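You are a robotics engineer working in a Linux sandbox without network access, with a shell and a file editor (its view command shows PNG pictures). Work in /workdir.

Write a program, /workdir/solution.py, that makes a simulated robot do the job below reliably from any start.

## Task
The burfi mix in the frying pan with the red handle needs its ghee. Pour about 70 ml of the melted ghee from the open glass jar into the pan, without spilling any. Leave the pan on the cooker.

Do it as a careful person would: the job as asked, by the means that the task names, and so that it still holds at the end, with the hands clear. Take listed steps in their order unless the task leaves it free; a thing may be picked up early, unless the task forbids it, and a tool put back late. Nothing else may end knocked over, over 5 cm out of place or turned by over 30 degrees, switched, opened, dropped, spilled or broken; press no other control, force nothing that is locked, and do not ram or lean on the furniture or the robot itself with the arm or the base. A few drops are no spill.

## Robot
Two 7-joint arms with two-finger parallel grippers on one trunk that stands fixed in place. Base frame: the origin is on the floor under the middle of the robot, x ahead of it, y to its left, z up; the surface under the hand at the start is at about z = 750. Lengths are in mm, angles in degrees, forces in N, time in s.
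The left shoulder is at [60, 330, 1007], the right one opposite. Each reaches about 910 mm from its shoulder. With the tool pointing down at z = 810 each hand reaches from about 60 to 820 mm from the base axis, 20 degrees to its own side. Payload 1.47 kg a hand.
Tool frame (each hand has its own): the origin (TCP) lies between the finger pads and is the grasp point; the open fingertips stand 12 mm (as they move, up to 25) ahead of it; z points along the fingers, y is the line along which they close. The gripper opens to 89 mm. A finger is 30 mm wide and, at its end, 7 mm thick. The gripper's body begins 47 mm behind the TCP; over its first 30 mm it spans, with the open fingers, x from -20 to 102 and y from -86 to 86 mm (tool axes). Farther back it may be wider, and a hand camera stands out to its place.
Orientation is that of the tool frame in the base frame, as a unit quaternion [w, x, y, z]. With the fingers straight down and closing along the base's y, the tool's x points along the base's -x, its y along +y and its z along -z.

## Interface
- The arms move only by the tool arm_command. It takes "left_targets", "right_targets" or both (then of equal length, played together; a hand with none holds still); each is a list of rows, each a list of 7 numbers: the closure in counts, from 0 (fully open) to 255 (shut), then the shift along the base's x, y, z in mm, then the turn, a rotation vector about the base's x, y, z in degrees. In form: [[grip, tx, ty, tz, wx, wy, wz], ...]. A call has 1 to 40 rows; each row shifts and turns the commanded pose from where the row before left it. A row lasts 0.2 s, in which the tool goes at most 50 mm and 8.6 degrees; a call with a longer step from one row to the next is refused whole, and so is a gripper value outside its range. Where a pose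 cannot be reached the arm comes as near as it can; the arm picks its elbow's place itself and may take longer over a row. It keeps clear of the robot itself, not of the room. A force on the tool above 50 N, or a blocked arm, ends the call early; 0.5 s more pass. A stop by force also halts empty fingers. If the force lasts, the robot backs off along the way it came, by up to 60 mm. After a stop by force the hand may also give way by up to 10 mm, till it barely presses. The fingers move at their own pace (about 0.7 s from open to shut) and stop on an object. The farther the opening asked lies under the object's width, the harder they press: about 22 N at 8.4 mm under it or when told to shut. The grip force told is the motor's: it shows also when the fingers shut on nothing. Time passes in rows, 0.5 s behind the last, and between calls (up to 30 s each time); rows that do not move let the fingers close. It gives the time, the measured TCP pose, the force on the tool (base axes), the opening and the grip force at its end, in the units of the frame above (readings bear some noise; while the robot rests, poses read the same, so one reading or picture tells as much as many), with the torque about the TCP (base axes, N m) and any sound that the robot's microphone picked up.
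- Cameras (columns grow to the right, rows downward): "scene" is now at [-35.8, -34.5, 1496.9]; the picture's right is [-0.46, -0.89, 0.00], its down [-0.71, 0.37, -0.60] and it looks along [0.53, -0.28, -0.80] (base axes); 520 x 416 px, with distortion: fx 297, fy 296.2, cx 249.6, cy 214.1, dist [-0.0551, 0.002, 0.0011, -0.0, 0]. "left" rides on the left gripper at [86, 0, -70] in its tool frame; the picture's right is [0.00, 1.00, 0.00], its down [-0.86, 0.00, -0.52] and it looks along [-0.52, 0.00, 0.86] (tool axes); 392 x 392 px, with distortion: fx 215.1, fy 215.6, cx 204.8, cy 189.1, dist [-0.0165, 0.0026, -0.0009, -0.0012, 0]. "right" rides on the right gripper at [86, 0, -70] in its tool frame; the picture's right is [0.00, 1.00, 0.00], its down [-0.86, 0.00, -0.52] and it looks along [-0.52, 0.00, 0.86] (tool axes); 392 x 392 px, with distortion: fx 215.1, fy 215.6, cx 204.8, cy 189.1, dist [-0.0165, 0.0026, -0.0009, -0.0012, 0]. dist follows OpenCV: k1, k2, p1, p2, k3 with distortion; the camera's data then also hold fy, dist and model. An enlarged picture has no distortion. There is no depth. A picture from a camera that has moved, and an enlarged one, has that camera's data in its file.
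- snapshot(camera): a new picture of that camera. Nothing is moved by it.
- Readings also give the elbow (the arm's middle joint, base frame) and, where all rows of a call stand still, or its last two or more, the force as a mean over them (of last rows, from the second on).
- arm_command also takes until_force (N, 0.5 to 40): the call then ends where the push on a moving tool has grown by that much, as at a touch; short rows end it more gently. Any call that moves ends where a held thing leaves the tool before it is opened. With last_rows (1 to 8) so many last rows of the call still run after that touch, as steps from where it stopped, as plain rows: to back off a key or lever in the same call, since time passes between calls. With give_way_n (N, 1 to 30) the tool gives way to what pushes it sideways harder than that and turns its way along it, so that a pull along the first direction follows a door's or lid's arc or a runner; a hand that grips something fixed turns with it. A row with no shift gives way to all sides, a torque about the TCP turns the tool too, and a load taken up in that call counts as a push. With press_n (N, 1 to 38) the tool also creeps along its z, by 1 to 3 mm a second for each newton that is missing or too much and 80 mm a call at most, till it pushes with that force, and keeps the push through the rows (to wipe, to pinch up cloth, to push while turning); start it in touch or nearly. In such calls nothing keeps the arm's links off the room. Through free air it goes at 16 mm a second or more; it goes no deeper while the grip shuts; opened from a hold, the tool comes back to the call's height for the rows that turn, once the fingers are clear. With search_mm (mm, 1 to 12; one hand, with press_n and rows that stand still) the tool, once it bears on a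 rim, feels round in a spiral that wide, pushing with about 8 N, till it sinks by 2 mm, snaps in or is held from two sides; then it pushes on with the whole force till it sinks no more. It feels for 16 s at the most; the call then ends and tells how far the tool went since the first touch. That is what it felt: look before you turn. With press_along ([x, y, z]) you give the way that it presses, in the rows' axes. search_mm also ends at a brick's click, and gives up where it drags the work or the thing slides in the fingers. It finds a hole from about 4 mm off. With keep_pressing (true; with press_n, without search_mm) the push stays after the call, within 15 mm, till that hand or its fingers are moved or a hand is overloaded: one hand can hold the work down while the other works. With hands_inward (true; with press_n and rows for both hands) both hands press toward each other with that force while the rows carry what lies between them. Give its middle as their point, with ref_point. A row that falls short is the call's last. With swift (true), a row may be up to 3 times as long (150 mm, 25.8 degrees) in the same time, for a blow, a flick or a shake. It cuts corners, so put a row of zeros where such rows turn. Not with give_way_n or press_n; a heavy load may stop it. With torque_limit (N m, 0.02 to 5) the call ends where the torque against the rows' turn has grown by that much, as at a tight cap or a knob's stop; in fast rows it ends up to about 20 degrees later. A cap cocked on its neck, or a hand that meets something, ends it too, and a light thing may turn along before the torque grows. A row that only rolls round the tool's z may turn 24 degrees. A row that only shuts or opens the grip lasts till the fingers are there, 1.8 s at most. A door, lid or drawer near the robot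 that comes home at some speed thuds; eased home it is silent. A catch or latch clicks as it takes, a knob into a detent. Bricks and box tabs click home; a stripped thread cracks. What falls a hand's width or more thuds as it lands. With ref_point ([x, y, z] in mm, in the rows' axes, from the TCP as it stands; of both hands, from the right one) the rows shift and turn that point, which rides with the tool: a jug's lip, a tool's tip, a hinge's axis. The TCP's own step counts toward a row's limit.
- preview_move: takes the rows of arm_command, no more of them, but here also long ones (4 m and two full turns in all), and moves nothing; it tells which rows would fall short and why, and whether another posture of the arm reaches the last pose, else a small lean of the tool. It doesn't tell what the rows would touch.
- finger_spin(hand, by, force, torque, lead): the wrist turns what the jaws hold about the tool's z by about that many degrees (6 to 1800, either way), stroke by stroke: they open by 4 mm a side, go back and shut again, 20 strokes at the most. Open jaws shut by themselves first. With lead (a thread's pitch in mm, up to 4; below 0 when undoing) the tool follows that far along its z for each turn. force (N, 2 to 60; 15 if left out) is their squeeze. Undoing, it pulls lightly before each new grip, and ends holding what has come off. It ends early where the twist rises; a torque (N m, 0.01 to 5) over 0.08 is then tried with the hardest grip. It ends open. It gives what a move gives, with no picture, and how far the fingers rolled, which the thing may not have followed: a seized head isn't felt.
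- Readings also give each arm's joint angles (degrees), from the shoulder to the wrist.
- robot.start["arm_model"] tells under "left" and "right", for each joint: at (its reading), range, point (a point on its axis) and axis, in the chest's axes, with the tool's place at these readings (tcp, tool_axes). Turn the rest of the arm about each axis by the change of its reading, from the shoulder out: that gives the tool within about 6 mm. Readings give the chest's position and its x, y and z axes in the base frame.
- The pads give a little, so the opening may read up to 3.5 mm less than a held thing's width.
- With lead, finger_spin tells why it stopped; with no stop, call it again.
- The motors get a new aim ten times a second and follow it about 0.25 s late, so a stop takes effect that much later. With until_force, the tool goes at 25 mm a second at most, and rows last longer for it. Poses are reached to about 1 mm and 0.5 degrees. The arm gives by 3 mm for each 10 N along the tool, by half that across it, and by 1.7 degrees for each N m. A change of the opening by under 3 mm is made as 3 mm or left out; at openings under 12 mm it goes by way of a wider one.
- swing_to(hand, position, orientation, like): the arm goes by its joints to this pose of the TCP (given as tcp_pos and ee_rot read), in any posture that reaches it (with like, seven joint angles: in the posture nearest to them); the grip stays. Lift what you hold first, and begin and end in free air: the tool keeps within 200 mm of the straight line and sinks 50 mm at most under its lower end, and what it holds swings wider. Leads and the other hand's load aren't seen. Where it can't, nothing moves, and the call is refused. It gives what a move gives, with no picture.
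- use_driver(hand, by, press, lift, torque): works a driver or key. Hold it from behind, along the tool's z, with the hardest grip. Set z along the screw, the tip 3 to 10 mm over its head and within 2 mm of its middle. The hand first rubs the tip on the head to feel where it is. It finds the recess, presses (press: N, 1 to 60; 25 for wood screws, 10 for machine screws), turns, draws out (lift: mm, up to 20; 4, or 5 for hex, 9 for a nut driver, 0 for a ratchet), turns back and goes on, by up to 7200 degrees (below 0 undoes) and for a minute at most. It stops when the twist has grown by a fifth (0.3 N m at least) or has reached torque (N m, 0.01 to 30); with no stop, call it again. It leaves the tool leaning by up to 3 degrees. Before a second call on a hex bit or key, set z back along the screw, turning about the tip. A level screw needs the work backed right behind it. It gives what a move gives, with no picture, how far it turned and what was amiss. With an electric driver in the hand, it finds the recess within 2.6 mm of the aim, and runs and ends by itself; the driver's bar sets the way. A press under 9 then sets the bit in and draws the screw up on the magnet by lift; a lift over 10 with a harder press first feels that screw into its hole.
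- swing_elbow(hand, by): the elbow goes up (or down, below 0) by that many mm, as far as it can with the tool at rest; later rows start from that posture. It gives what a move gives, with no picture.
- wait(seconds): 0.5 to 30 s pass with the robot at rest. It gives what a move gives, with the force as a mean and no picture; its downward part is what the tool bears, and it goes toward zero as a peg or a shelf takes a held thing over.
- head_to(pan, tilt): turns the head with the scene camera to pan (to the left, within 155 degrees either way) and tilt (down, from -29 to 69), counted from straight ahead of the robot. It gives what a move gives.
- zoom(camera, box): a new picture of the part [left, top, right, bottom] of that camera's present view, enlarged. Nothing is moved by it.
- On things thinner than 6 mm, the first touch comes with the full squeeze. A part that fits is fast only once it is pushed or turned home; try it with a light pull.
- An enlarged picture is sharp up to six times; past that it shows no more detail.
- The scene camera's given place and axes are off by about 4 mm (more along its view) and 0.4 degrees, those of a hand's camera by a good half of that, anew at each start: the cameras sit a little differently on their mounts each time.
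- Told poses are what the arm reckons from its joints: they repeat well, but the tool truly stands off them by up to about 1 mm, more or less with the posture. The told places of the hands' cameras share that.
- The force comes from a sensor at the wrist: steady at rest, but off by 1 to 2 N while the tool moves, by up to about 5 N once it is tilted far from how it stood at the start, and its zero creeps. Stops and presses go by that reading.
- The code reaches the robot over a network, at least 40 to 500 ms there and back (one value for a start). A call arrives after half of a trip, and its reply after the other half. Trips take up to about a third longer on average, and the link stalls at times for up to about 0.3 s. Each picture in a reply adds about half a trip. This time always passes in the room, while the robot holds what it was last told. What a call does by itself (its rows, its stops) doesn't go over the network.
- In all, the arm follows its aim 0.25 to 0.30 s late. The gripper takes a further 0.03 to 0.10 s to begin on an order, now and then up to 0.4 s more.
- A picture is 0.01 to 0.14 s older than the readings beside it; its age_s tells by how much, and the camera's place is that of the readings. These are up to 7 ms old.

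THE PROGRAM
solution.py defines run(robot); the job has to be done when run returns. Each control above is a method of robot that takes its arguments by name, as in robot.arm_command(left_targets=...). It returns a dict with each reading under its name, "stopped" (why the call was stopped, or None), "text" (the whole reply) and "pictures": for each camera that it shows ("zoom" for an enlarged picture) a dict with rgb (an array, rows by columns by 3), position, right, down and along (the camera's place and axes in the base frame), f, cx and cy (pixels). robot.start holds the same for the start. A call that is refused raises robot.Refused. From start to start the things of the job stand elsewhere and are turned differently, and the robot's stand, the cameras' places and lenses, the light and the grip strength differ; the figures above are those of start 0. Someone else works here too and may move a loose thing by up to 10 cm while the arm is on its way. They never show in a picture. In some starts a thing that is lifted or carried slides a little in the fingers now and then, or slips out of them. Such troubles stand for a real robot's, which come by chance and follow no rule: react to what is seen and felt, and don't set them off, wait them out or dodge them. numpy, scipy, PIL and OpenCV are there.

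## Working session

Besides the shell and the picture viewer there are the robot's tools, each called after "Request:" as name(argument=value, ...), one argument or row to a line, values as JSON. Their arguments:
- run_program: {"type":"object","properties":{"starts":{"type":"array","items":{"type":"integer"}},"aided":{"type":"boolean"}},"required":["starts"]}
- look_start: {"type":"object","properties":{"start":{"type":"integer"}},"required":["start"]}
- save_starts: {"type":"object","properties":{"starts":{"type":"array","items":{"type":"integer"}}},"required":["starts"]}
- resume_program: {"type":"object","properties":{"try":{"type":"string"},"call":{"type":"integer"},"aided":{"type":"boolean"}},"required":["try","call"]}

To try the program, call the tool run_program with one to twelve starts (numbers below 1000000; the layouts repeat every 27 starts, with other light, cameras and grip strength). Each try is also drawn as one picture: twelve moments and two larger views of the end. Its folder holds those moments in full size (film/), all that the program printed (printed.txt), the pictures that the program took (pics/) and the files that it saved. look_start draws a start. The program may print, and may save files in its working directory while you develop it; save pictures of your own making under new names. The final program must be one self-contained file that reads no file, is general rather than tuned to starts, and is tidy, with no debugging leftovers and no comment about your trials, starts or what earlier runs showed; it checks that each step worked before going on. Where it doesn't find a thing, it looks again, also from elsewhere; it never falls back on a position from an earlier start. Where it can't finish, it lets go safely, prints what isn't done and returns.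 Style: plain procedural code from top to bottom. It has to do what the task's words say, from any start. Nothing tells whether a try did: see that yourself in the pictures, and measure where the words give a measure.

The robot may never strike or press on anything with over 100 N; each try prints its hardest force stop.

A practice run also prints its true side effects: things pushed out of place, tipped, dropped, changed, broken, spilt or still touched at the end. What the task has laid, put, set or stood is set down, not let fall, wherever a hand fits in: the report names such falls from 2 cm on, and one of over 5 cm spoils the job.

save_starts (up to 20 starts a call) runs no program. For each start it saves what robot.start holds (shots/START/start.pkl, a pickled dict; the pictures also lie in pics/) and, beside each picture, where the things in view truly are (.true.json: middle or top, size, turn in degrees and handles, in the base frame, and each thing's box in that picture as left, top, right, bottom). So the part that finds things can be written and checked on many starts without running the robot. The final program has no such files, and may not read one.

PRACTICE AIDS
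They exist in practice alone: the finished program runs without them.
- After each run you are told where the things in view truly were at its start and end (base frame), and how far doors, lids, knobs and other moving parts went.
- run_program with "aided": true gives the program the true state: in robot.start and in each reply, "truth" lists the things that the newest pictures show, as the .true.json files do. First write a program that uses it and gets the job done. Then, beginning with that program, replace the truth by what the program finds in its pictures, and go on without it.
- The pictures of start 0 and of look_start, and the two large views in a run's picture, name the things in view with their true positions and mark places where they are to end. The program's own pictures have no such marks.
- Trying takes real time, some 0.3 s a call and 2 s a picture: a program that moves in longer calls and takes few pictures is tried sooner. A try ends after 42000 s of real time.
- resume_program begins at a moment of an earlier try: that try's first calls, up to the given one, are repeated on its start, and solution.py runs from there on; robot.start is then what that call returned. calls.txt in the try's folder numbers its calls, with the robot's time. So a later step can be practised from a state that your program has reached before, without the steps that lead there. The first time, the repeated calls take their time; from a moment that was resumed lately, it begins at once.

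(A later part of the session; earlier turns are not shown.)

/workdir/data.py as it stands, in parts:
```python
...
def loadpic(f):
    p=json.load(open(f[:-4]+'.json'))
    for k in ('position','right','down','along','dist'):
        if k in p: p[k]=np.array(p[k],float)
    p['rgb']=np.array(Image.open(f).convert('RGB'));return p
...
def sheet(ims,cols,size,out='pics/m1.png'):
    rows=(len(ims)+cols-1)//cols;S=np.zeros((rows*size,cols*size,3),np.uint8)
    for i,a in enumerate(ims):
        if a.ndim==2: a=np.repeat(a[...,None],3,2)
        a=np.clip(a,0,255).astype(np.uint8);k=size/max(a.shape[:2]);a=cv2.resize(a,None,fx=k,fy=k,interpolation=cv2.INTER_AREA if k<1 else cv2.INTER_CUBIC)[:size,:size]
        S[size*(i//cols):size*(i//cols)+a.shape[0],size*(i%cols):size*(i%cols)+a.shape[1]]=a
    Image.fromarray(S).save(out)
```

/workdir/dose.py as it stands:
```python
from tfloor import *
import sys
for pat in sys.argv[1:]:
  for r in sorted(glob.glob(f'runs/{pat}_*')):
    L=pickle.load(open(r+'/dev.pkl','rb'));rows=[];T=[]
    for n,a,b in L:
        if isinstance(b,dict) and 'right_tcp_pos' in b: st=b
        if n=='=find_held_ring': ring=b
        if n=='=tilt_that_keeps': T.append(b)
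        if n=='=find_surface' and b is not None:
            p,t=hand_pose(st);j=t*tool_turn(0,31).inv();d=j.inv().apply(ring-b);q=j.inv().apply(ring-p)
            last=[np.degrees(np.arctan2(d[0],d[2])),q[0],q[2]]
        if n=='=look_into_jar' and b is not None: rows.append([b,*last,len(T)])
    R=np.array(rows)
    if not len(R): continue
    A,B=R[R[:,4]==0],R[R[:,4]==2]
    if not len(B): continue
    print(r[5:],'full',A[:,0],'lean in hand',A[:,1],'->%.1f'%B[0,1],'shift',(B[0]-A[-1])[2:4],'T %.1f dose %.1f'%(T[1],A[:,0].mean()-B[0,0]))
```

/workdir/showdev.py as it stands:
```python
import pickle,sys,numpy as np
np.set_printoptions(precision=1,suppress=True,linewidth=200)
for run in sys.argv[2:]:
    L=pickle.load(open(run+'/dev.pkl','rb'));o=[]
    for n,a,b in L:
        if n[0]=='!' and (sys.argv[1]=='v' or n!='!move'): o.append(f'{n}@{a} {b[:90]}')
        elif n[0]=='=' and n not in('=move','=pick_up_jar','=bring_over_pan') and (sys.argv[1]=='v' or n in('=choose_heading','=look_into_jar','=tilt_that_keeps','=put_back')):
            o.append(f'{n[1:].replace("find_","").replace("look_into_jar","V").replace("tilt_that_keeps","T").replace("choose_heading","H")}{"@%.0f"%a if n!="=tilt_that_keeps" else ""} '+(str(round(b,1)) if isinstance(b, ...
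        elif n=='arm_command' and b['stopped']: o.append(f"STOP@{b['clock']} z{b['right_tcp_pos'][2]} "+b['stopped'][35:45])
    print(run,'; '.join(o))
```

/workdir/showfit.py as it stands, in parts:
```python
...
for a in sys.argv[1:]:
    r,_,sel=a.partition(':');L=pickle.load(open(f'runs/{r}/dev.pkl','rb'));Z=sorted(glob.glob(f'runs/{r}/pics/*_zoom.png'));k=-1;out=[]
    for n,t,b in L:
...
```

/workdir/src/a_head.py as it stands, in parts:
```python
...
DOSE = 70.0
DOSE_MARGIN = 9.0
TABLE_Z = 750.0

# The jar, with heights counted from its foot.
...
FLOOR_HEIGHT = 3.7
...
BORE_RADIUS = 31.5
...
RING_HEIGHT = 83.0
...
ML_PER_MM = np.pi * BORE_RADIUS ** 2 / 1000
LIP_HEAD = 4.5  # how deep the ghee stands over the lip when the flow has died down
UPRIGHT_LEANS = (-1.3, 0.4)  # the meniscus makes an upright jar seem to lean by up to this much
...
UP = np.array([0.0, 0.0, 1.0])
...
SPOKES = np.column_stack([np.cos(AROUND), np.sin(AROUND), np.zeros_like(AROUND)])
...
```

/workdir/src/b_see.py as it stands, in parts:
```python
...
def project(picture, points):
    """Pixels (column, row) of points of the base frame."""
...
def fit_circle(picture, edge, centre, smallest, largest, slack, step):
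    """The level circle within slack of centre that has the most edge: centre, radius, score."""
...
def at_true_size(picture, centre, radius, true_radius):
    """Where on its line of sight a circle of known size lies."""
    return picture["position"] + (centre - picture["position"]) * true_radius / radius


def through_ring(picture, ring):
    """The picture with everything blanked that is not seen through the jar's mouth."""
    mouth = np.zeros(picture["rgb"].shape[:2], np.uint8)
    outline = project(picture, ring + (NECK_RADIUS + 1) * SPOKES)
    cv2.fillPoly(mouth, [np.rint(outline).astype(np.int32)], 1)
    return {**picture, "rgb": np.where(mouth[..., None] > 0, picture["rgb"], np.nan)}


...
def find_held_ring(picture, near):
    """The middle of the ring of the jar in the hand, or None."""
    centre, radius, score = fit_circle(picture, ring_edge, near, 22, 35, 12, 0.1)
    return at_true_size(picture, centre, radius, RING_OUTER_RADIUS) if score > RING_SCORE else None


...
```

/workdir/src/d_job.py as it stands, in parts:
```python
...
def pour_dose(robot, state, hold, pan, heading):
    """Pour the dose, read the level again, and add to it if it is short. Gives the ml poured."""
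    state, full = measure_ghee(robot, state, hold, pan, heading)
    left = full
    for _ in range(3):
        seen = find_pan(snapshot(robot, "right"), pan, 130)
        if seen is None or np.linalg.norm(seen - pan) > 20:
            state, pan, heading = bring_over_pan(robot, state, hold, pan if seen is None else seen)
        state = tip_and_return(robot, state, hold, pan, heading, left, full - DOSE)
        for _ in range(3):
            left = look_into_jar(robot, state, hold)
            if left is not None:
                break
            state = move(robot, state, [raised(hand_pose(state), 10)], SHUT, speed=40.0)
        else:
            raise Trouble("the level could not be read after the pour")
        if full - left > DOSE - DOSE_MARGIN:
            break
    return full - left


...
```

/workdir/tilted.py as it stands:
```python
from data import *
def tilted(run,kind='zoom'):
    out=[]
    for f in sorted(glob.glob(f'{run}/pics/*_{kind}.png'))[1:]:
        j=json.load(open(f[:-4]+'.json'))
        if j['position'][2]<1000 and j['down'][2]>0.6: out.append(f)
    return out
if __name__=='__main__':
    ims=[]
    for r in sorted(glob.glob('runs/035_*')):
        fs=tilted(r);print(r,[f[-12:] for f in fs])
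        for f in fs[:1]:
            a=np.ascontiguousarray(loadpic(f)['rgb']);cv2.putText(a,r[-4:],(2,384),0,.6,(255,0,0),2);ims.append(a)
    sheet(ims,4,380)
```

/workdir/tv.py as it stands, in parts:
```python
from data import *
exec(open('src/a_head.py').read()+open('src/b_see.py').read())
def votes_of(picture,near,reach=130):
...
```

Request:
run_program(
  starts=[23,11,14,3,9,22,25,16],
)

```text
start 23: the program ran to its end; ended at 55 s after 40 calls; force stops 0; side effects: none; picture: runs/038_start23/film.png
truly, at the start (base frame, mm): ghee jar middle [413.0, 207.0, 799.0], turned 51.0 degrees; frying pan middle [509.0, -150.0, 854.0], turned -170.0 degrees; heat key middle [365.0, -202.0, 811.0], slid to -0.0 (shut 0.0, open 0.0); power key middle [365.0, -225.0, 811.0], slid to -0.0 (shut 0.0, open 0.0); plus key middle [365.0, 2.0, 811.0], slid to -0.0 (shut 0.0, open 0.0); minus key middle [365.0, 25.0, 811.0], slid to -0.0 (shut 0.0, open 0.0); induction cooker middle [532.0, -100.0, 781.0], turned 90.0 degrees; ghee jar lid middle [320.0, 260.0, 757.0], turned 90.0 degrees; mixer jar lid middle [328.0, 375.0, 769.0], turned 90.0 degrees; wooden paddle middle [432.0, 362.0, 755.0], turned 90.0 degrees; speed knob middle [334.0, 477.0, 800.0], turned to 0.0 degrees (shut 0.0, open 120.0); ghee lump middle [512.0, -322.0, 763.0]; burfi portion middle [518.0, 399.0, 771.0]; polythene sheet middle [573.0, -317.0, 764.0], its own corners [[635.0, -359.0, 771.0], [563.0, -244.0, 776.0], [564.0, -257.0, 777.0], [618.0, -358.0, 797.0]], 44% lying open
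truly, at the end (base frame, mm): ghee jar middle [415.0, 206.0, 799.0], turned 44.0 degrees; frying pan middle [509.0, -150.0, 854.0], turned -170.0 degrees; ghee jar lid middle [320.0, 260.0, 757.0], turned 90.0 degrees; minus key middle [365.0, 25.0, 811.0], slid to -0.0 (shut 0.0, open 0.0); wooden paddle middle [432.0, 362.0, 755.0], turned 90.0 degrees; mixer jar lid middle [328.0, 375.0, 769.0], turned 90.0 degrees; plus key middle [365.0, 2.0, 811.0], slid to -0.0 (shut 0.0, open 0.0); speed knob middle [334.0, 477.0, 800.0], turned to 0.0 degrees (shut 0.0, open 120.0); burfi portion middle [518.0, 399.0, 771.0]; white plate middle [599.0, 205.0, 760.0], turned 90.0 degrees; mixer grinder middle [384.0, 563.0, 816.0], turned -30.0 degrees; wooden board middle [575.0, 425.0, 756.0], turned 93.0 degrees; burfi portion middle [573.0, 457.0, 772.0]; burfi portion middle [628.0, 408.0, 771.0]; induction cooker middle [532.0, -100.0, 781.0], turned 90.0 degrees; burfi ball middle [733.0, 361.0, 769.0], turned 160.0 degrees
truly, parts that move: heat key slides from 0 (shut) to 0 (open) mm: -0 at the start, -0 to -0 on the way, -0 at the end; power key slides from 0 (shut) to 0 (open) mm: -0 at the start, -0 to -0 on the way, -0 at the end; plus key slides from 0 (shut) to 0 (open) mm: -0 at the start, -0 to -0 on the way, -0 at the end; minus key slides from 0 (shut) to 0 (open) mm: -0 at the start, -0 to -0 on the way, -0 at the end; speed knob turns from 0 (shut) to 120 (open) degrees: 0 at the start, 0 to 0 on the way, 0 at the end
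{'CAL': (420, 110)}
Not done: the dose of ghee is not in the pan for certain; the right hand did not get to [ 382.  186. 1021.].

start 11: the program ran to its end; ended at 60 s after 39 calls; force stops 0; side effects: none; picture: runs/038_start11/film.png
truly, at the start (base frame, mm): ghee jar middle [253.0, 164.0, 799.0], turned -25.0 degrees; frying pan middle [433.0, -76.0, 854.0], turned -9.0 degrees; heat key middle [314.0, -202.0, 811.0], slid to -0.0 (shut 0.0, open 0.0); power key middle [314.0, -225.0, 811.0], slid to -0.0 (shut 0.0, open 0.0); minus key middle [314.0, 25.0, 811.0], slid to -0.0 (shut 0.0, open 0.0); induction cooker middle [482.0, -100.0, 781.0], turned 90.0 degrees; ghee jar lid middle [270.0, 260.0, 757.0], turned 90.0 degrees; ghee lump middle [462.0, -322.0, 763.0]; polythene sheet middle [523.0, -317.0, 764.0], its own corners [[585.0, -359.0, 771.0], [513.0, -244.0, 776.0], [514.0, -257.0, 777.0], [568.0, -358.0, 797.0]], 44% lying open; flowered plate middle [487.0, -341.0, 760.0], turned 90.0 degrees; wooden paddle middle [382.0, 362.0, 755.0], turned 90.0 degrees
truly, at the end (base frame, mm): ghee jar middle [250.0, 165.0, 799.0], turned -25.0 degrees; frying pan middle [433.0, -76.0, 854.0], turned -9.0 degrees; ghee jar lid middle [270.0, 260.0, 757.0], turned 90.0 degrees; minus key middle [314.0, 25.0, 811.0], slid to -0.0 (shut 0.0, open 0.0); plus key middle [314.0, 2.0, 811.0], slid to -0.0 (shut 0.0, open 0.0); mixer jar lid middle [278.0, 375.0, 769.0], turned 90.0 degrees; wooden paddle middle [382.0, 362.0, 755.0], turned 90.0 degrees; mixer grinder middle [334.0, 563.0, 816.0], turned -30.0 degrees; speed knob middle [284.0, 477.0, 800.0], turned to 0.0 degrees (shut 0.0, open 120.0); burfi portion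 middle [468.0, 399.0, 771.0]; white plate middle [549.0, 205.0, 760.0], turned 90.0 degrees; induction cooker middle [482.0, -100.0, 781.0], turned 90.0 degrees; burfi portion middle [523.0, 457.0, 772.0]; wooden board middle [525.0, 425.0, 756.0], turned 93.0 degrees
truly, parts that move: heat key slides from 0 (shut) to 0 (open) mm: -0 at the start, -0 to -0 on the way, -0 at the end; power key slides from 0 (shut) to 0 (open) mm: -0 at the start, -0 to -0 on the way, -0 at the end; minus key slides from 0 (shut) to 0 (open) mm: -0 at the start, -0 to -0 on the way, -0 at the end; speed knob turns from 0 (shut) to 120 (open) degrees: 0 at the start, 0 to 0 on the way, 0 at the end; plus key slides from 0 (shut) to 0 (open) mm: -0 at the start, -0 to -0 on the way, -0 at the end
{'CAL': (380, 150)}
Not done: the dose of ghee is not in the pan for certain; the right hand did not get to [ 345.  227. 1018.].

start 14: the program ran to its end; ended at 62 s after 39 calls; force stops 0; side effects: none; picture: runs/038_start14/film.png
truly, at the start (base frame, mm): ghee jar middle [360.0, 164.0, 799.0], turned 108.0 degrees; frying pan middle [552.0, -131.0, 854.0], turned 114.0 degrees; heat key middle [315.0, -252.0, 811.0], slid to -0.0 (shut 0.0, open 0.0); plus key middle [315.0, -48.0, 811.0], slid to -0.0 (shut 0.0, open 0.0); power key middle [315.0, -275.0, 811.0], slid to -0.0 (shut 0.0, open 0.0); minus key middle [315.0, -25.0, 811.0], slid to -0.0 (shut 0.0, open 0.0); wooden paddle middle [382.0, 313.0, 755.0], turned 90.0 degrees; induction cooker middle [482.0, -150.0, 781.0], turned 90.0 degrees; burfi portion middle [467.0, 349.0, 771.0]; ghee jar lid middle [270.0, 210.0, 757.0], turned 90.0 degrees; white plate middle [549.0, 155.0,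 760.0], turned 90.0 degrees; mixer jar lid middle [278.0, 325.0, 769.0], turned 90.0 degrees; speed knob middle [284.0, 427.0, 800.0], turned to 0.0 degrees (shut 0.0, open 120.0); burfi portion middle [578.0, 359.0, 771.0]; wooden board middle [525.0, 375.0, 756.0], turned 93.0 degrees; burfi portion middle [523.0, 408.0, 772.0]
truly, at the end (base frame, mm): ghee jar middle [359.0, 165.0, 799.0], turned 108.0 degrees; frying pan middle [552.0, -131.0, 854.0], turned 114.0 degrees; ghee jar lid middle [270.0, 210.0, 757.0], turned 90.0 degrees; mixer jar lid middle [278.0, 325.0, 769.0], turned 90.0 degrees; minus key middle [315.0, -25.0, 811.0], slid to -0.0 (shut 0.0, open 0.0); wooden paddle middle [382.0, 313.0, 755.0], turned 90.0 degrees; plus key middle [315.0, -48.0, 811.0], slid to -0.0 (shut 0.0, open 0.0); speed knob middle [284.0, 427.0, 800.0], turned to 0.0 degrees (shut 0.0, open 120.0); burfi portion middle [467.0, 349.0, 771.0]; white plate middle [549.0, 155.0, 760.0], turned 90.0 degrees; mixer grinder middle [334.0, 513.0, 816.0], turned -30.0 degrees; wooden board middle [525.0, 375.0, 756.0], turned 93.0 degrees; burfi portion middle [523.0, 408.0, 772.0]; burfi portion middle [578.0, 359.0, 771.0]; induction cooker middle [482.0, -150.0, 781.0], turned 90.0 degrees; burfi ball middle [683.0, 311.0, 769.0], turned 160.0 degrees
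truly, parts that move: heat key slides from 0 (shut) to 0 (open) mm: -0 at the start, -0 to -0 on the way, -0 at the end; plus key slides from 0 (shut) to 0 (open) mm: -0 at the start, -0 to -0 on the way, -0 at the end; power key slides from 0 (shut) to 0 (open) mm: -0 at the start, -0 to -0 on the way, -0 at the end; minus key slides from 0 (shut) to 0 (open) mm: -0 at the start, -0 to -0 on the way, -0 at the end; speed knob turns from 0 (shut) to 120 (open) degrees: 0 at the start, 0 to 0 on the way, 0 at the end
{'CAL': (400, 90)}
Not done: the dose of ghee is not in the pan for certain; the right hand did not get to [ 365.  166. 1016.].

start 3: the program ran to its end; ended at 68 s after 47 calls; force stops 0; side effects: none; picture: runs/038_start3/film.png
truly, at the start (base frame, mm): ghee jar middle [326.0, 23.0, 799.0], turned -57.0 degrees; frying pan middle [564.0, -191.0, 854.0], turned 3.0 degrees; minus key middle [365.0, -75.0, 811.0], slid to -0.0 (shut 0.0, open 0.0); plus key middle [365.0, -98.0, 811.0], slid to -0.0 (shut 0.0, open 0.0); heat key middle [365.0, -302.0, 811.0], slid to -0.0 (shut 0.0, open 0.0); power key middle [365.0, -325.0, 811.0], slid to -0.0 (shut 0.0, open 0.0); ghee jar lid middle [320.0, 160.0, 757.0], turned 90.0 degrees; induction cooker middle [532.0, -200.0, 781.0], turned 90.0 degrees; wooden paddle middle [432.0, 263.0, 755.0], turned 90.0 degrees; white plate middle [599.0, 105.0, 760.0], turned 90.0 degrees; mixer jar lid middle [328.0, 275.0, 769.0], turned 90.0 degrees; ghee lump middle [512.0, -422.0, 763.0]; burfi portion middle [517.0, 299.0, 771.0]; polythene sheet middle [573.0, -417.0, 764.0], its own corners [[635.0, -459.0, 771.0], [563.0, -344.0, 776.0], [565.0, -357.0, 777.0], [618.0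, -458.0, 797.0]], 44% lying open; flowered plate middle [537.0, -441.0, 760.0], turned 90.0 degrees; speed knob middle [334.0, 377.0, 800.0], turned to 0.0 degrees (shut 0.0, open 120.0)
truly, at the end (base frame, mm): ghee jar middle [326.0, 24.0, 799.0], turned -57.0 degrees; frying pan middle [564.0, -191.0, 854.0], turned 3.0 degrees; ghee jar lid middle [320.0, 160.0, 757.0], turned 90.0 degrees; minus key middle [365.0, -75.0, 811.0], slid to -0.0 (shut 0.0, open 0.0); plus key middle [365.0, -98.0, 811.0], slid to -0.0 (shut 0.0, open 0.0); mixer jar lid middle [328.0, 275.0, 769.0], turned 90.0 degrees; wooden paddle middle [432.0, 263.0, 755.0], turned 90.0 degrees; mixer grinder middle [384.0, 463.0, 816.0], turned -30.0 degrees; white plate middle [599.0, 105.0, 760.0], turned 90.0 degrees; burfi portion middle [517.0, 299.0, 771.0]; induction cooker middle [532.0, -200.0, 781.0], turned 90.0 degrees; heat key middle [365.0, -302.0, 811.0], slid to -0.0 (shut 0.0, open 0.0); power key middle [365.0, -325.0, 811.0], slid to -0.0 (shut 0.0, open 0.0); wooden board middle [575.0, 325.0, 756.0], turned 93.0 degrees; burfi portion middle [573.0, 358.0, 772.0]
truly, parts that move: minus key slides from 0 (shut) to 0 (open) mm: -0 at the start, -0 to -0 on the way, -0 at the end; plus key slides from 0 (shut) to 0 (open) mm: -0 at the start, -0 to -0 on the way, -0 at the end; heat key slides from 0 (shut) to 0 (open) mm: -0 at the start, -0 to -0 on the way, -0 at the end; power key slides from 0 (shut) to 0 (open) mm: -0 at the start, -0 to -0 on the way, -0 at the end; speed knob turns from 0 (shut) to 120 (open) degrees: 0 at the start, 0 to 0 on the way, 0 at the end
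{'SHORT': 14}
Poured about 74 ml of ghee into the pan.

start 9: the program ran to its end; ended at 74 s after 47 calls; force stops 0; side effects: none; picture: runs/038_start9/film.png
truly, at the start (base frame, mm): ghee jar middle [433.0, 68.0, 799.0], turned -137.0 degrees; frying pan middle [587.0, -215.0, 854.0], turned 117.0 degrees; heat key middle [365.0, -302.0, 811.0], slid to -0.0 (shut 0.0, open 0.0); power key middle [365.0, -325.0, 811.0], slid to -0.0 (shut 0.0, open 0.0); plus key middle [365.0, -98.0, 811.0], slid to -0.0 (shut 0.0, open 0.0); minus key middle [365.0, -75.0, 811.0], slid to -0.0 (shut 0.0, open 0.0); induction cooker middle [532.0, -200.0, 781.0], turned 90.0 degrees; ghee jar lid middle [320.0, 160.0, 757.0], turned 90.0 degrees
truly, at the end (base frame, mm): ghee jar middle [433.0, 65.0, 799.0], turned -138.0 degrees; frying pan middle [587.0, -215.0, 854.0], turned 117.0 degrees; ghee jar lid middle [320.0, 160.0, 757.0], turned 90.0 degrees; minus key middle [365.0, -75.0, 811.0], slid to -0.0 (shut 0.0, open 0.0); plus key middle [365.0, -98.0, 811.0], slid to -0.0 (shut 0.0, open 0.0); wooden paddle middle [432.0, 262.0, 755.0], turned 90.0 degrees; mixer jar lid middle [328.0, 275.0, 769.0], turned 90.0 degrees; white plate middle [599.0, 105.0, 760.0], turned 90.0 degrees; burfi portion middle [518.0, 299.0, 771.0]; speed knob middle [334.0, 377.0, 800.0], turned to 0.0 degrees (shut 0.0, open 120.0); mixer grinder middle [384.0, 463.0, 816.0], turned -30.0 degrees; wooden board middle [575.0, 325.0, 756.0], turned 93.0 degrees; induction cooker middle [532.0, -200.0, 781.0], turned 90.0 degrees; burfi portion middle [573.0, 357.0, 772.0]; burfi portion middle [628.0, 308.0, 771.0]; heat key middle [365.0, -302.0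, 811.0], slid to -0.0 (shut 0.0, open 0.0)
truly, parts that move: heat key slides from 0 (shut) to 0 (open) mm: -0 at the start, -0 to -0 on the way, -0 at the end; power key slides from 0 (shut) to 0 (open) mm: -0 at the start, -0 to -0 on the way, -0 at the end; plus key slides from 0 (shut) to 0 (open) mm: -0 at the start, -0 to -0 on the way, -0 at the end; minus key slides from 0 (shut) to 0 (open) mm: -0 at the start, -0 to -0 on the way, -0 at the end; speed knob turns from 0 (shut) to 120 (open) degrees: 0 at the start, 0 to 0 on the way, 0 at the end
{'SHORT': 14}
Poured about 75 ml of ghee into the pan.

start 22: the program ran to its end; ended at 97 s after 60 calls; force stops 0; side effects: none; picture: runs/038_start22/film.png
truly, at the start (base frame, mm): ghee jar middle [326.0, 105.0, 799.0], turned 81.0 degrees; frying pan middle [471.0, -117.0, 854.0], turned 173.0 degrees; heat key middle [365.0, -252.0, 811.0], slid to -0.0 (shut 0.0, open 0.0); power key middle [365.0, -275.0, 811.0], slid to -0.0 (shut 0.0, open 0.0); minus key middle [365.0, -25.0, 811.0], slid to -0.0 (shut 0.0, open 0.0); plus key middle [365.0, -48.0, 811.0], slid to -0.0 (shut 0.0, open 0.0); induction cooker middle [532.0, -150.0, 781.0], turned 90.0 degrees; ghee jar lid middle [320.0, 210.0, 757.0], turned 90.0 degrees; ghee lump middle [512.0, -372.0, 763.0]; wooden paddle middle [432.0, 313.0, 755.0], turned 90.0 degrees; mixer jar lid middle [328.0, 325.0, 769.0], turned 90.0 degrees; polythene sheet middle [573.0, -367.0, 764.0], its own corners [[635.0, -409.0, 771.0], [563.0, -294.0, 776.0], [565.0, -307.0, 777.0], [618.0, -408.0, 797.0]], 44% lying open; flowered plate middle [537.0, -391.0, 760.0], turned 90.0 degrees; white plate middle [599.0, 155.0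, 760.0], turned 90.0 degrees; checked towel middle [355.0, -442.0, 754.0], its own corners [[412.0, -548.0, 751.0], [410.0, -324.0, 751.0], [291.0, -340.0, 763.0], [294.0, -559.0, 757.0]], 34% lying open; burfi portion middle [517.0, 349.0, 771.0]
truly, at the end (base frame, mm): ghee jar middle [333.0, 107.0, 799.0], turned 85.0 degrees; frying pan middle [471.0, -117.0, 854.0], turned 173.0 degrees; ghee jar lid middle [320.0, 210.0, 757.0], turned 90.0 degrees; minus key middle [365.0, -25.0, 811.0], slid to -0.0 (shut 0.0, open 0.0); plus key middle [365.0, -48.0, 811.0], slid to -0.0 (shut 0.0, open 0.0); mixer jar lid middle [328.0, 325.0, 769.0], turned 90.0 degrees; wooden paddle middle [432.0, 313.0, 755.0], turned 90.0 degrees; speed knob middle [334.0, 427.0, 800.0], turned to 0.0 degrees (shut 0.0, open 120.0); mixer grinder middle [384.0, 513.0, 816.0], turned -30.0 degrees; burfi portion middle [517.0, 349.0, 771.0]; white plate middle [599.0, 155.0, 760.0], turned 90.0 degrees; induction cooker middle [532.0, -150.0, 781.0], turned 90.0 degrees; wooden board middle [575.0, 375.0, 756.0], turned 93.0 degrees; burfi portion middle [573.0, 408.0, 772.0]
truly, parts that move: heat key slides from 0 (shut) to 0 (open) mm: -0 at the start, -0 to -0 on the way, -0 at the end; power key slides from 0 (shut) to 0 (open) mm: -0 at the start, -0 to -0 on the way, -0 at the end; minus key slides from 0 (shut) to 0 (open) mm: -0 at the start, -0 to -0 on the way, -0 at the end; plus key slides from 0 (shut) to 0 (open) mm: -0 at the start, -0 to -0 on the way, -0 at the end; speed knob turns from 0 (shut) to 120 (open) degrees: 0 at the start, 0 to 0 on the way, 0 at the end
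{'SHORT': 12}
Poured about 76 ml of ghee into the pan.

start 25: the program ran to its end; ended at 65 s after 47 calls; force stops 0; side effects: none; picture: runs/038_start25/film.png
truly, at the start (base frame, mm): ghee jar middle [338.0, 76.0, 799.0], turned -122.0 degrees; frying pan middle [639.0, -155.0, 854.0], turned 163.0 degrees; minus key middle [415.0, -25.0, 811.0], slid to -0.0 (shut 0.0, open 0.0); heat key middle [415.0, -252.0, 811.0], slid to -0.0 (shut 0.0, open 0.0); power key middle [415.0, -275.0, 811.0], slid to -0.0 (shut 0.0, open 0.0); plus key middle [415.0, -48.0, 811.0], slid to -0.0 (shut 0.0, open 0.0); ghee jar lid middle [370.0, 210.0, 757.0], turned 90.0 degrees; mixer jar lid middle [378.0, 325.0, 769.0], turned 90.0 degrees; wooden paddle middle [482.0, 312.0, 755.0], turned 90.0 degrees
truly, at the end (base frame, mm): ghee jar middle [338.0, 75.0, 799.0], turned -122.0 degrees; frying pan middle [639.0, -155.0, 854.0], turned 163.0 degrees; minus key middle [415.0, -25.0, 811.0], slid to -0.0 (shut 0.0, open 0.0); plus key middle [415.0, -48.0, 811.0], slid to -0.0 (shut 0.0, open 0.0); ghee jar lid middle [370.0, 210.0, 757.0], turned 90.0 degrees; mixer jar lid middle [378.0, 325.0, 769.0], turned 90.0 degrees; wooden paddle middle [482.0, 312.0, 755.0], turned 90.0 degrees; mixer grinder middle [434.0, 513.0, 816.0], turned -30.0 degrees; speed knob middle [384.0, 427.0, 800.0], turned to 0.0 degrees (shut 0.0, open 120.0); heat key middle [415.0, -252.0, 811.0], slid to -0.0 (shut 0.0, open 0.0); power key middle [415.0, -275.0, 811.0], slid to -0.0 (shut 0.0, open 0.0); induction cooker middle [582.0, -150.0, 781.0], turned 90.0 degrees; white plate middle [649.0, 155.0, 760.0], turned 90.0 degrees; burfi portion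 middle [568.0, 349.0, 771.0]
truly, parts that move: minus key slides from 0 (shut) to 0 (open) mm: -0 at the start, -0 to -0 on the way, -0 at the end; heat key slides from 0 (shut) to 0 (open) mm: -0 at the start, -0 to -0 on the way, -0 at the end; power key slides from 0 (shut) to 0 (open) mm: -0 at the start, -0 to -0 on the way, -0 at the end; plus key slides from 0 (shut) to 0 (open) mm: -0 at the start, -0 to -0 on the way, -0 at the end; speed knob turns from 0 (shut) to 120 (open) degrees: 0 at the start, 0 to 0 on the way, 0 at the end
{'SHORT': 16}
Poured about 74 ml of ghee into the pan.

start 16: the program ran to its end; ended at 75 s after 53 calls; force stops 0; side effects: none; picture: runs/038_start16/film.png
truly, at the start (base frame, mm): ghee jar middle [238.0, -51.0, 799.0], turned 157.0 degrees; frying pan middle [532.0, -134.0, 854.0], turned -145.0 degrees; power key middle [315.0, -275.0, 811.0], slid to -0.0 (shut 0.0, open 0.0); heat key middle [315.0, -252.0, 811.0], slid to -0.0 (shut 0.0, open 0.0); minus key middle [315.0, -25.0, 811.0], slid to -0.0 (shut 0.0, open 0.0); plus key middle [315.0, -48.0, 811.0], slid to -0.0 (shut 0.0, open 0.0); induction cooker middle [482.0, -150.0, 781.0], turned 90.0 degrees; ghee lump middle [462.0, -372.0, 763.0]; flowered plate middle [487.0, -391.0, 760.0], turned 90.0 degrees; polythene sheet middle [523.0, -367.0, 764.0], its own corners [[585.0, -409.0, 771.0], [513.0, -294.0, 776.0], [515.0, -307.0, 777.0], [568.0, -408.0, 797.0]], 44% lying open; checked towel middle [305.0, -442.0, 754.0], its own corners [[362.0, -548.0, 751.0], [360.0, -324.0, 751.0], [241.0, -340.0, 763.0], [244.0, -559.0, 757.0]], 34% lying open
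truly, at the end (base frame, mm): ghee jar middle [238.0, -49.0, 799.0], turned 158.0 degrees; frying pan middle [532.0, -134.0, 854.0], turned -145.0 degrees; plus key middle [315.0, -48.0, 811.0], slid to -0.0 (shut 0.0, open 0.0); minus key middle [315.0, -25.0, 811.0], slid to -0.0 (shut 0.0, open 0.0); heat key middle [315.0, -252.0, 811.0], slid to -0.0 (shut 0.0, open 0.0); power key middle [315.0, -275.0, 811.0], slid to -0.0 (shut 0.0, open 0.0); ghee jar lid middle [270.0, 210.0, 757.0], turned 90.0 degrees; mixer grinder middle [334.0, 513.0, 816.0], turned -30.0 degrees; induction cooker middle [482.0, -150.0, 781.0], turned 90.0 degrees; speed knob middle [284.0, 427.0, 800.0], turned to 0.0 degrees (shut 0.0, open 120.0); mixer jar lid middle [278.0, 325.0, 769.0], turned 90.0 degrees; wooden paddle middle [382.0, 313.0, 755.0], turned 90.0 degrees; burfi portion middle [467.0, 349.0, 771.0]; burfi portion middle [523.0, 408.0, 772.0]; checked towel middle [305.0, -442.0, 754.0], its own corners [[362.0, -548.0, 751.0], [360.0, -324.0, 751.0], [241.0, -340.0, 763.0], [244.0, -559.0, 757.0]], 34% lying open
truly, parts that move: power key slides from 0 (shut) to 0 (open) mm: -0 at the start, -0 to -0 on the way, -0 at the end; heat key slides from 0 (shut) to 0 (open) mm: -0 at the start, -0 to -0 on the way, -0 at the end; minus key slides from 0 (shut) to 0 (open) mm: -0 at the start, -0 to -0 on the way, -0 at the end; plus key slides from 0 (shut) to 0 (open) mm: -0 at the start, -0 to -0 on the way, -0 at the end; speed knob turns from 0 (shut) to 120 (open) degrees: 0 at the start, 0 to 0 on the way, 0 at the end
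{'SHORT': 14}
Poured about 76 ml of ghee into the pan.
```

```bash
cd /workdir && python3 showdev.py s runs/038_start{3,9,22,25,16}; python3 showdev.py v runs/038_start{22,16} | cut -c1-700; python3 slide.py 038_start22 | cut -c1-500
```

```text
runs/038_start3 H@10 -40; V@30 120.2; V@31 118.7; V@33 118.4; T 70.9; T 82.4; V@44 62.3; T 82.5; T 85.6; V@54 44.7; STOP@62.2 z805.7  force on ; put_back@67 None
runs/038_start9 H@10 -20; V@32 97.1; V@34 98.1; V@36 97.4; T 75.1; T 87.4; V@48 36.8; T 88.6; T 91.8; V@59 22.0; STOP@67.2 z806.5  force on ; put_back@73 None
runs/038_start22 H@10 -20; STOP@27.4 z889.8 held thing; H@31 -20; V@53 108.8; V@56 109.0; V@58 111.4; T 72.7; T 85.0; V@70 49.9; T 85.4; T 87.9; V@82 34.1; STOP@90.5 z813.5  force on ; put_back@97 None
runs/038_start25 H@9 -10; V@29 111.8; V@30 112.2; V@32 111.3; T 72.3; T 83.6; V@42 58.9; T 83.3; T 87.4; V@52 37.6; STOP@60.0 z805.9  force on ; put_back@65 None
runs/038_start16 H@10 -10; H@18 0; V@38 99.3; V@39 99.5; V@40 100.1; T 74.7; T 86.9; V@51 43.1; T 87.1; T 90.9; V@62 24.0; STOP@70.5 z805.9  force on ; put_back@75 None
runs/038_start22 pan@3 [ 525.5 -118.   857. ]; jar@3 [326.1 106.2 833. ]; H@10 -20; jar@13 [326.4 108.6 833. ]; jar@18 [325.1 108.6 833. ]; jar@22 [326.1 107.8 833. ]; held_ring@25 [327.9 110.3 830.5]; STOP@27.4 z889.8 held thing; H@31 -20; jar@32 [325.7 109.9 833. ]; jar@38 [324.6 109.8 833. ]; jar@42 [325.3 109.2 833. ]; held_ring@44 [327.3 111.1 830.4]; pan@52 [ 525.  -119.5  857. ]; held_ring@53 [ 491.3  -47.  1043. ]; surface@53 [492.3 -48.8 998.7]; V@53 108.8; held_ring@56 [ 480.1  -52.  1045.1]; surface@56 [ 480.7  -53.4 1000.8]; V@56 109.0; held_ring@58 [ 502.1  -42.2 1044.7]; surface@58 [ 502.6  -42.8 1001.2]; V@58 111.4; measure_ghee@58 (np.float64(109.7460063779231),); pan@58 [ 52
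runs/038_start16 pan@4 [ 586.  -103.5  857. ]; jar@4 [244.3 -51.5 833. ]; H@10 -10; jar@12 [239.3 -50.7 833. ]; !move@15.3 the right hand did not get to [176. -39. 842.]; H@18 0; jar@20 [239.4 -50.3 833. ]; jar@24 [239.4 -50.8 833. ]; jar@27 [238.6 -50.9 833. ]; held_ring@29 [238.4 -51.1 833.6]; pan@36 [ 572. -106.  857.]; held_ring@38 [ 536.5  -34.3 1045.3]; surface@38 [537.  -35.4 997.9]; V@38 99.3; held_ring@39 [ 527.5  -38.2 1044.6]; surface@39 [527.9 -38.4 997.3]; V@39 99.5; held_ring@40 [ 548.6  -28.1 1045.1]; surface@40 [549.1 -28.8 997.9]; V@40 100.1; measure_ghee@40 (np.float64(99.61047289864808),); pan@40 [ 573. -107.  857.]; T 74.7; T 86.9; tip_and_return@51 None; held_ring@51 [ 5
038_start22 jar[326.1 106.2]; jar[326.4 108.6]; jar[325.1 108.6]; jar[326.1 107.8]; 25s z806 o65.7 g28; RING fwd6.8 side-2.7 up24.1; 27s z890 o13.3 g4; [stopped in row 6 (right hand): the held thing left the tool; the commanded pose is now the measured one .0, 0.0], [0.0, 0.0, 1.0]] head pan, tilt: [-11.0, 51.0] stopped in row 6 (right hand): the held thing left the tool; the commanded pose is now the measured one]; 29s z890 o0.0 g14; jar[325.7 109.9]; jar[324.6 109.8]; jar[325.3 109.2]; 44s z80
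```

```bash
cd /workdir && python3 - <<'E'
s=open('src/d_job.py').read()
s=s.replace('''    left = full
    for _ in range(3):
''','''    left = full
    for allowance in (0, TOP_UP_ALLOWANCE, TOP_UP_ALLOWANCE):
''').replace("heading, left, full - DOSE)","heading, left, full - DOSE + allowance)")
open('src/d_job.py','w').write(s)
s=open('src/a_head.py').read()
s=s.replace('''DOSE_MARGIN = 9.0
''','''DOSE_MARGIN = 9.0
TOP_UP_ALLOWANCE = 4.0  # a thin stream leaves less ghee standing over the lip than a full one
''').replace("over the lip when the flow has died down","over the lip at the end of a pour")
open('src/a_head.py','w').write(s)
E
python3 exp.py "0:CAL=(400,-50)" "9:CAL=(400,-50)" "3:CAL=(400,-40)" "2:CAL=(400,-30)"
```

```text
(no output)
```

Request:
run_program(
  starts=[0,9,3],
)

```text
start 0: the program ran to its end; ended at 58 s after 44 calls; force stops 0; side effects: spilled 75 ml or g; spilled 75 ml, and the words allow no drop; something was spilt; picture: runs/039_start0/film.png
truly, at the start (base frame, mm): ghee jar middle [290.0, -57.0, 799.0], turned -170.0 degrees; frying pan middle [607.0, -217.0, 854.0], turned -3.0 degrees; heat key middle [365.0, -302.0, 811.0], slid to -0.0 (shut 0.0, open 0.0); power key middle [365.0, -325.0, 811.0], slid to -0.0 (shut 0.0, open 0.0); plus key middle [365.0, -98.0, 811.0], slid to -0.0 (shut 0.0, open 0.0); minus key middle [365.0, -75.0, 811.0], slid to -0.0 (shut 0.0, open 0.0); induction cooker middle [532.0, -200.0, 781.0], turned 90.0 degrees; ghee lump middle [512.0, -422.0, 763.0]; ghee jar lid middle [320.0, 160.0, 757.0], turned 90.0 degrees; checked towel middle [355.0, -492.0, 754.0], its own corners [[412.0, -598.0, 751.0], [410.0, -374.0, 751.0], [291.0, -390.0, 763.0],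 [294.0, -609.0, 757.0]], 34% lying open; flowered plate middle [537.0, -441.0, 760.0], turned 90.0 degrees; polythene sheet middle [573.0, -417.0, 764.0], its own corners [[635.0, -459.0, 771.0], [563.0, -344.0, 776.0], [565.0, -357.0, 777.0], [618.0, -458.0, 797.0]], 44% lying open; wooden paddle middle [432.0, 263.0, 755.0], turned 90.0 degrees; mixer jar lid middle [328.0, 275.0, 769.0], turned 90.0 degrees
truly, at the end (base frame, mm): ghee jar middle [289.0, -58.0, 799.0], turned -171.0 degrees; frying pan middle [607.0, -217.0, 854.0], turned -3.0 degrees; minus key middle [365.0, -75.0, 811.0], slid to -0.0 (shut 0.0, open 0.0); plus key middle [365.0, -98.0, 811.0], slid to -0.0 (shut 0.0, open 0.0); ghee jar lid middle [320.0, 160.0, 757.0], turned 90.0 degrees; heat key middle [365.0, -302.0, 811.0], slid to -0.0 (shut 0.0, open 0.0); power key middle [365.0, -325.0, 811.0], slid to -0.0 (shut 0.0, open 0.0); mixer grinder middle [384.0, 463.0, 816.0], turned -30.0 degrees; induction cooker middle [532.0, -200.0, 781.0], turned 90.0 degrees; mixer jar lid middle [328.0, 275.0, 769.0], turned 90.0 degrees; speed knob middle [334.0, 377.0, 800.0], turned to 0.0 degrees (shut 0.0, open 120.0); wooden paddle middle [432.0, 263.0, 755.0], turned 90.0 degrees; white plate middle [599.0, 105.0, 760.0], turned 90.0 degrees
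truly, parts that move: heat key slides from 0 (shut) to 0 (open) mm: -0 at the start, -0 to -0 on the way, -0 at the end; power key slides from 0 (shut) to 0 (open) mm: -0 at the start, -0 to -0 on the way, -0 at the end; plus key slides from 0 (shut) to 0 (open) mm: -0 at the start, -0 to -0 on the way, -0 at the end; minus key slides from 0 (shut) to 0 (open) mm: -0 at the start, -0 to -0 on the way, -0 at the end; speed knob turns from 0 (shut) to 120 (open) degrees: 0 at the start, 0 to 0 on the way, 0 at the end
{'CAL': (400, -50)}
Poured about 69 ml of ghee into the pan.

start 9: the program ran to its end; ended at 67 s after 44 calls; force stops 0; side effects: spilled 73 ml or g; spilled 73 ml, and the words allow no drop; something was spilt; picture: runs/039_start9/film.png
truly, at the start (base frame, mm): ghee jar middle [433.0, 68.0, 799.0], turned -137.0 degrees; frying pan middle [587.0, -215.0, 854.0], turned 117.0 degrees; heat key middle [365.0, -302.0, 811.0], slid to -0.0 (shut 0.0, open 0.0); power key middle [365.0, -325.0, 811.0], slid to -0.0 (shut 0.0, open 0.0); plus key middle [365.0, -98.0, 811.0], slid to -0.0 (shut 0.0, open 0.0); minus key middle [365.0, -75.0, 811.0], slid to -0.0 (shut 0.0, open 0.0); induction cooker middle [532.0, -200.0, 781.0], turned 90.0 degrees; ghee jar lid middle [320.0, 160.0, 757.0], turned 90.0 degrees
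truly, at the end (base frame, mm): ghee jar middle [432.0, 65.0, 799.0], turned -138.0 degrees; frying pan middle [587.0, -215.0, 854.0], turned 117.0 degrees; ghee jar lid middle [320.0, 160.0, 757.0], turned 90.0 degrees; minus key middle [365.0, -75.0, 811.0], slid to -0.0 (shut 0.0, open 0.0); plus key middle [365.0, -98.0, 811.0], slid to -0.0 (shut 0.0, open 0.0); wooden paddle middle [432.0, 262.0, 755.0], turned 90.0 degrees; mixer jar lid middle [328.0, 275.0, 769.0], turned 90.0 degrees; white plate middle [599.0, 105.0, 760.0], turned 90.0 degrees; burfi portion middle [518.0, 299.0, 771.0]; speed knob middle [334.0, 377.0, 800.0], turned to 0.0 degrees (shut 0.0, open 120.0); mixer grinder middle [384.0, 463.0, 816.0], turned -30.0 degrees; wooden board middle [575.0, 325.0, 756.0], turned 93.0 degrees; induction cooker middle [532.0, -200.0, 781.0], turned 90.0 degrees; burfi portion middle [573.0, 357.0, 772.0]; burfi portion middle [628.0, 308.0, 771.0]; heat key middle [365.0, -302.0, 811.0], slid to -0.0 (shut 0.0, open 0.0)
truly, parts that move: heat key slides from 0 (shut) to 0 (open) mm: -0 at the start, -0 to -0 on the way, -0 at the end; power key slides from 0 (shut) to 0 (open) mm: -0 at the start, -0 to -0 on the way, -0 at the end; plus key slides from 0 (shut) to 0 (open) mm: -0 at the start, -0 to -0 on the way, -0 at the end; minus key slides from 0 (shut) to 0 (open) mm: -0 at the start, -0 to -0 on the way, -0 at the end; speed knob turns from 0 (shut) to 120 (open) degrees: 0 at the start, 0 to 0 on the way, 0 at the end
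{'CAL': (400, -50)}
Poured about 75 ml of ghee into the pan.

start 3: the program ran to its end; ended at 60 s after 44 calls; force stops 0; side effects: spilled 70 ml or g; spilled 70 ml, and the words allow no drop; something was spilt; picture: runs/039_start3/film.png
truly, at the start (base frame, mm): ghee jar middle [326.0, 23.0, 799.0], turned -57.0 degrees; frying pan middle [564.0, -191.0, 854.0], turned 3.0 degrees; minus key middle [365.0, -75.0, 811.0], slid to -0.0 (shut 0.0, open 0.0); plus key middle [365.0, -98.0, 811.0], slid to -0.0 (shut 0.0, open 0.0); heat key middle [365.0, -302.0, 811.0], slid to -0.0 (shut 0.0, open 0.0); power key middle [365.0, -325.0, 811.0], slid to -0.0 (shut 0.0, open 0.0); ghee jar lid middle [320.0, 160.0, 757.0], turned 90.0 degrees; induction cooker middle [532.0, -200.0, 781.0], turned 90.0 degrees; wooden paddle middle [432.0, 263.0, 755.0], turned 90.0 degrees; white plate middle [599.0, 105.0, 760.0], turned 90.0 degrees; mixer jar lid middle [328.0, 275.0, 769.0], turned 90.0 degrees; ghee lump middle [512.0, -422.0, 763.0]; burfi portion middle [517.0, 299.0, 771.0]; polythene sheet middle [573.0, -417.0, 764.0], its own corners [[635.0, -459.0, 771.0], [563.0, -344.0, 776.0], [565.0, -357.0, 777.0], [618.0, -458.0, 797.0]], 44% lying open; flowered plate middle [537.0, -441.0, 760.0], turned 90.0 degrees; speed knob middle [334.0, 377.0, 800.0], turned to 0.0 degrees (shut 0.0, open 120.0)
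truly, at the end (base frame, mm): ghee jar middle [326.0, 25.0, 799.0], turned -56.0 degrees; frying pan middle [564.0, -191.0, 854.0], turned 3.0 degrees; ghee jar lid middle [320.0, 160.0, 757.0], turned 90.0 degrees; minus key middle [365.0, -75.0, 811.0], slid to -0.0 (shut 0.0, open 0.0); plus key middle [365.0, -98.0, 811.0], slid to -0.0 (shut 0.0, open 0.0); mixer jar lid middle [328.0, 275.0, 769.0], turned 90.0 degrees; wooden paddle middle [432.0, 263.0, 755.0], turned 90.0 degrees; mixer grinder middle [384.0, 463.0, 816.0], turned -30.0 degrees; white plate middle [599.0, 105.0, 760.0], turned 90.0 degrees; burfi portion middle [517.0, 299.0, 771.0]; induction cooker middle [532.0, -200.0, 781.0], turned 90.0 degrees; heat key middle [365.0, -302.0, 811.0], slid to -0.0 (shut 0.0, open 0.0); power key middle [365.0, -325.0, 811.0], slid to -0.0 (shut 0.0, open 0.0); wooden board middle [575.0, 325.0, 756.0], turned 93.0 degrees; burfi portion middle [573.0, 358.0, 772.0]
truly, parts that move: minus key slides from 0 (shut) to 0 (open) mm: -0 at the start, -0 to -0 on the way, -0 at the end; plus key slides from 0 (shut) to 0 (open) mm: -0 at the start, -0 to -0 on the way, -0 at the end; heat key slides from 0 (shut) to 0 (open) mm: -0 at the start, -0 to -0 on the way, -0 at the end; power key slides from 0 (shut) to 0 (open) mm: -0 at the start, -0 to -0 on the way, -0 at the end; speed knob turns from 0 (shut) to 120 (open) degrees: 0 at the start, 0 to 0 on the way, 0 at the end
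{'CAL': (400, -40)}
Poured about 71 ml of ghee into the pan.
```

```bash
cd /workdir && python3 dose.py 039 && python3 showdev.py s runs/039_* && cat > tsurf.py <<'E'
from tfloor import *
import sys
ims=[]
for r in sys.argv[1:]:
    L=pickle.load(open(r+'/dev.pkl','rb'));rings=[b for n,a,b in L if n=='=find_held_ring']
    for f,near in list(zip(sorted(glob.glob(r+'/pics/*_zoom.png'))[-len(rings):],rings))[1:-1]:
        p=loadpic(f);ring=find_held_ring(p,near)
        c,rad,sc=fit_circle(through_ring(p,ring),ghee_edge,ring-55*UP,26,41,7,0.1)
        s=at_true_size(p,c,rad,BORE_RADIUS);v=(RING_HEIGHT-np.linalg.norm(ring-s)-FLOOR_HEIGHT)*ML_PER_MM
        a=np.ascontiguousarray(p['rgb'])
        for u in project(p,c+rad*SPOKES[::3]): cv2.circle(a,(int(round(u[0])),int(round(u[1]))),1,(255,0,0),-1)
        cv2.putText(a,'%s %.1f s%.2f'%(r[9:],v,sc),(2,384),0,.6,(255,0,0),2);ims.append(a)
sheet(ims,4,390)
E
python3 tsurf.py runs/039_start0 runs/039_start9
```

```text
039_start0 full [123.  122.  124.7] lean in hand [-1.4 -1.8 -1. ] ->-0.7 shift [ 0.6 -0.2] T 84.6 dose 68.5
039_start3 full [119.2 118.7 119.3] lean in hand [-1.5 -1.1 -1.3] ->-0.5 shift [1.9 0.8] T 85.6 dose 71.3
039_start9 full [99.2 98.9 97.6] lean in hand [-1.2 -1.2 -1.4] ->-0.2 shift [-0.3 -0.6] T 91.4 dose 75.4
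runs/039_start0 H@9 -15; V@28 123.0; V@29 122.0; V@31 124.7; T 70.1; T 84.6; V@46 54.7; STOP@53.1 z805.2  force on ; put_back@58 None
runs/039_start3 H@10 -40; V@30 119.2; V@31 118.7; V@33 119.3; T 70.9; T 85.6; V@47 47.7; STOP@54.4 z806.4  force on ; put_back@59 None
runs/039_start9 H@10 -20; V@32 99.2; V@34 98.9; V@36 97.6; T 74.9; T 91.4; V@53 23.1; STOP@61.0 z805.5  force on ; put_back@67 None
```

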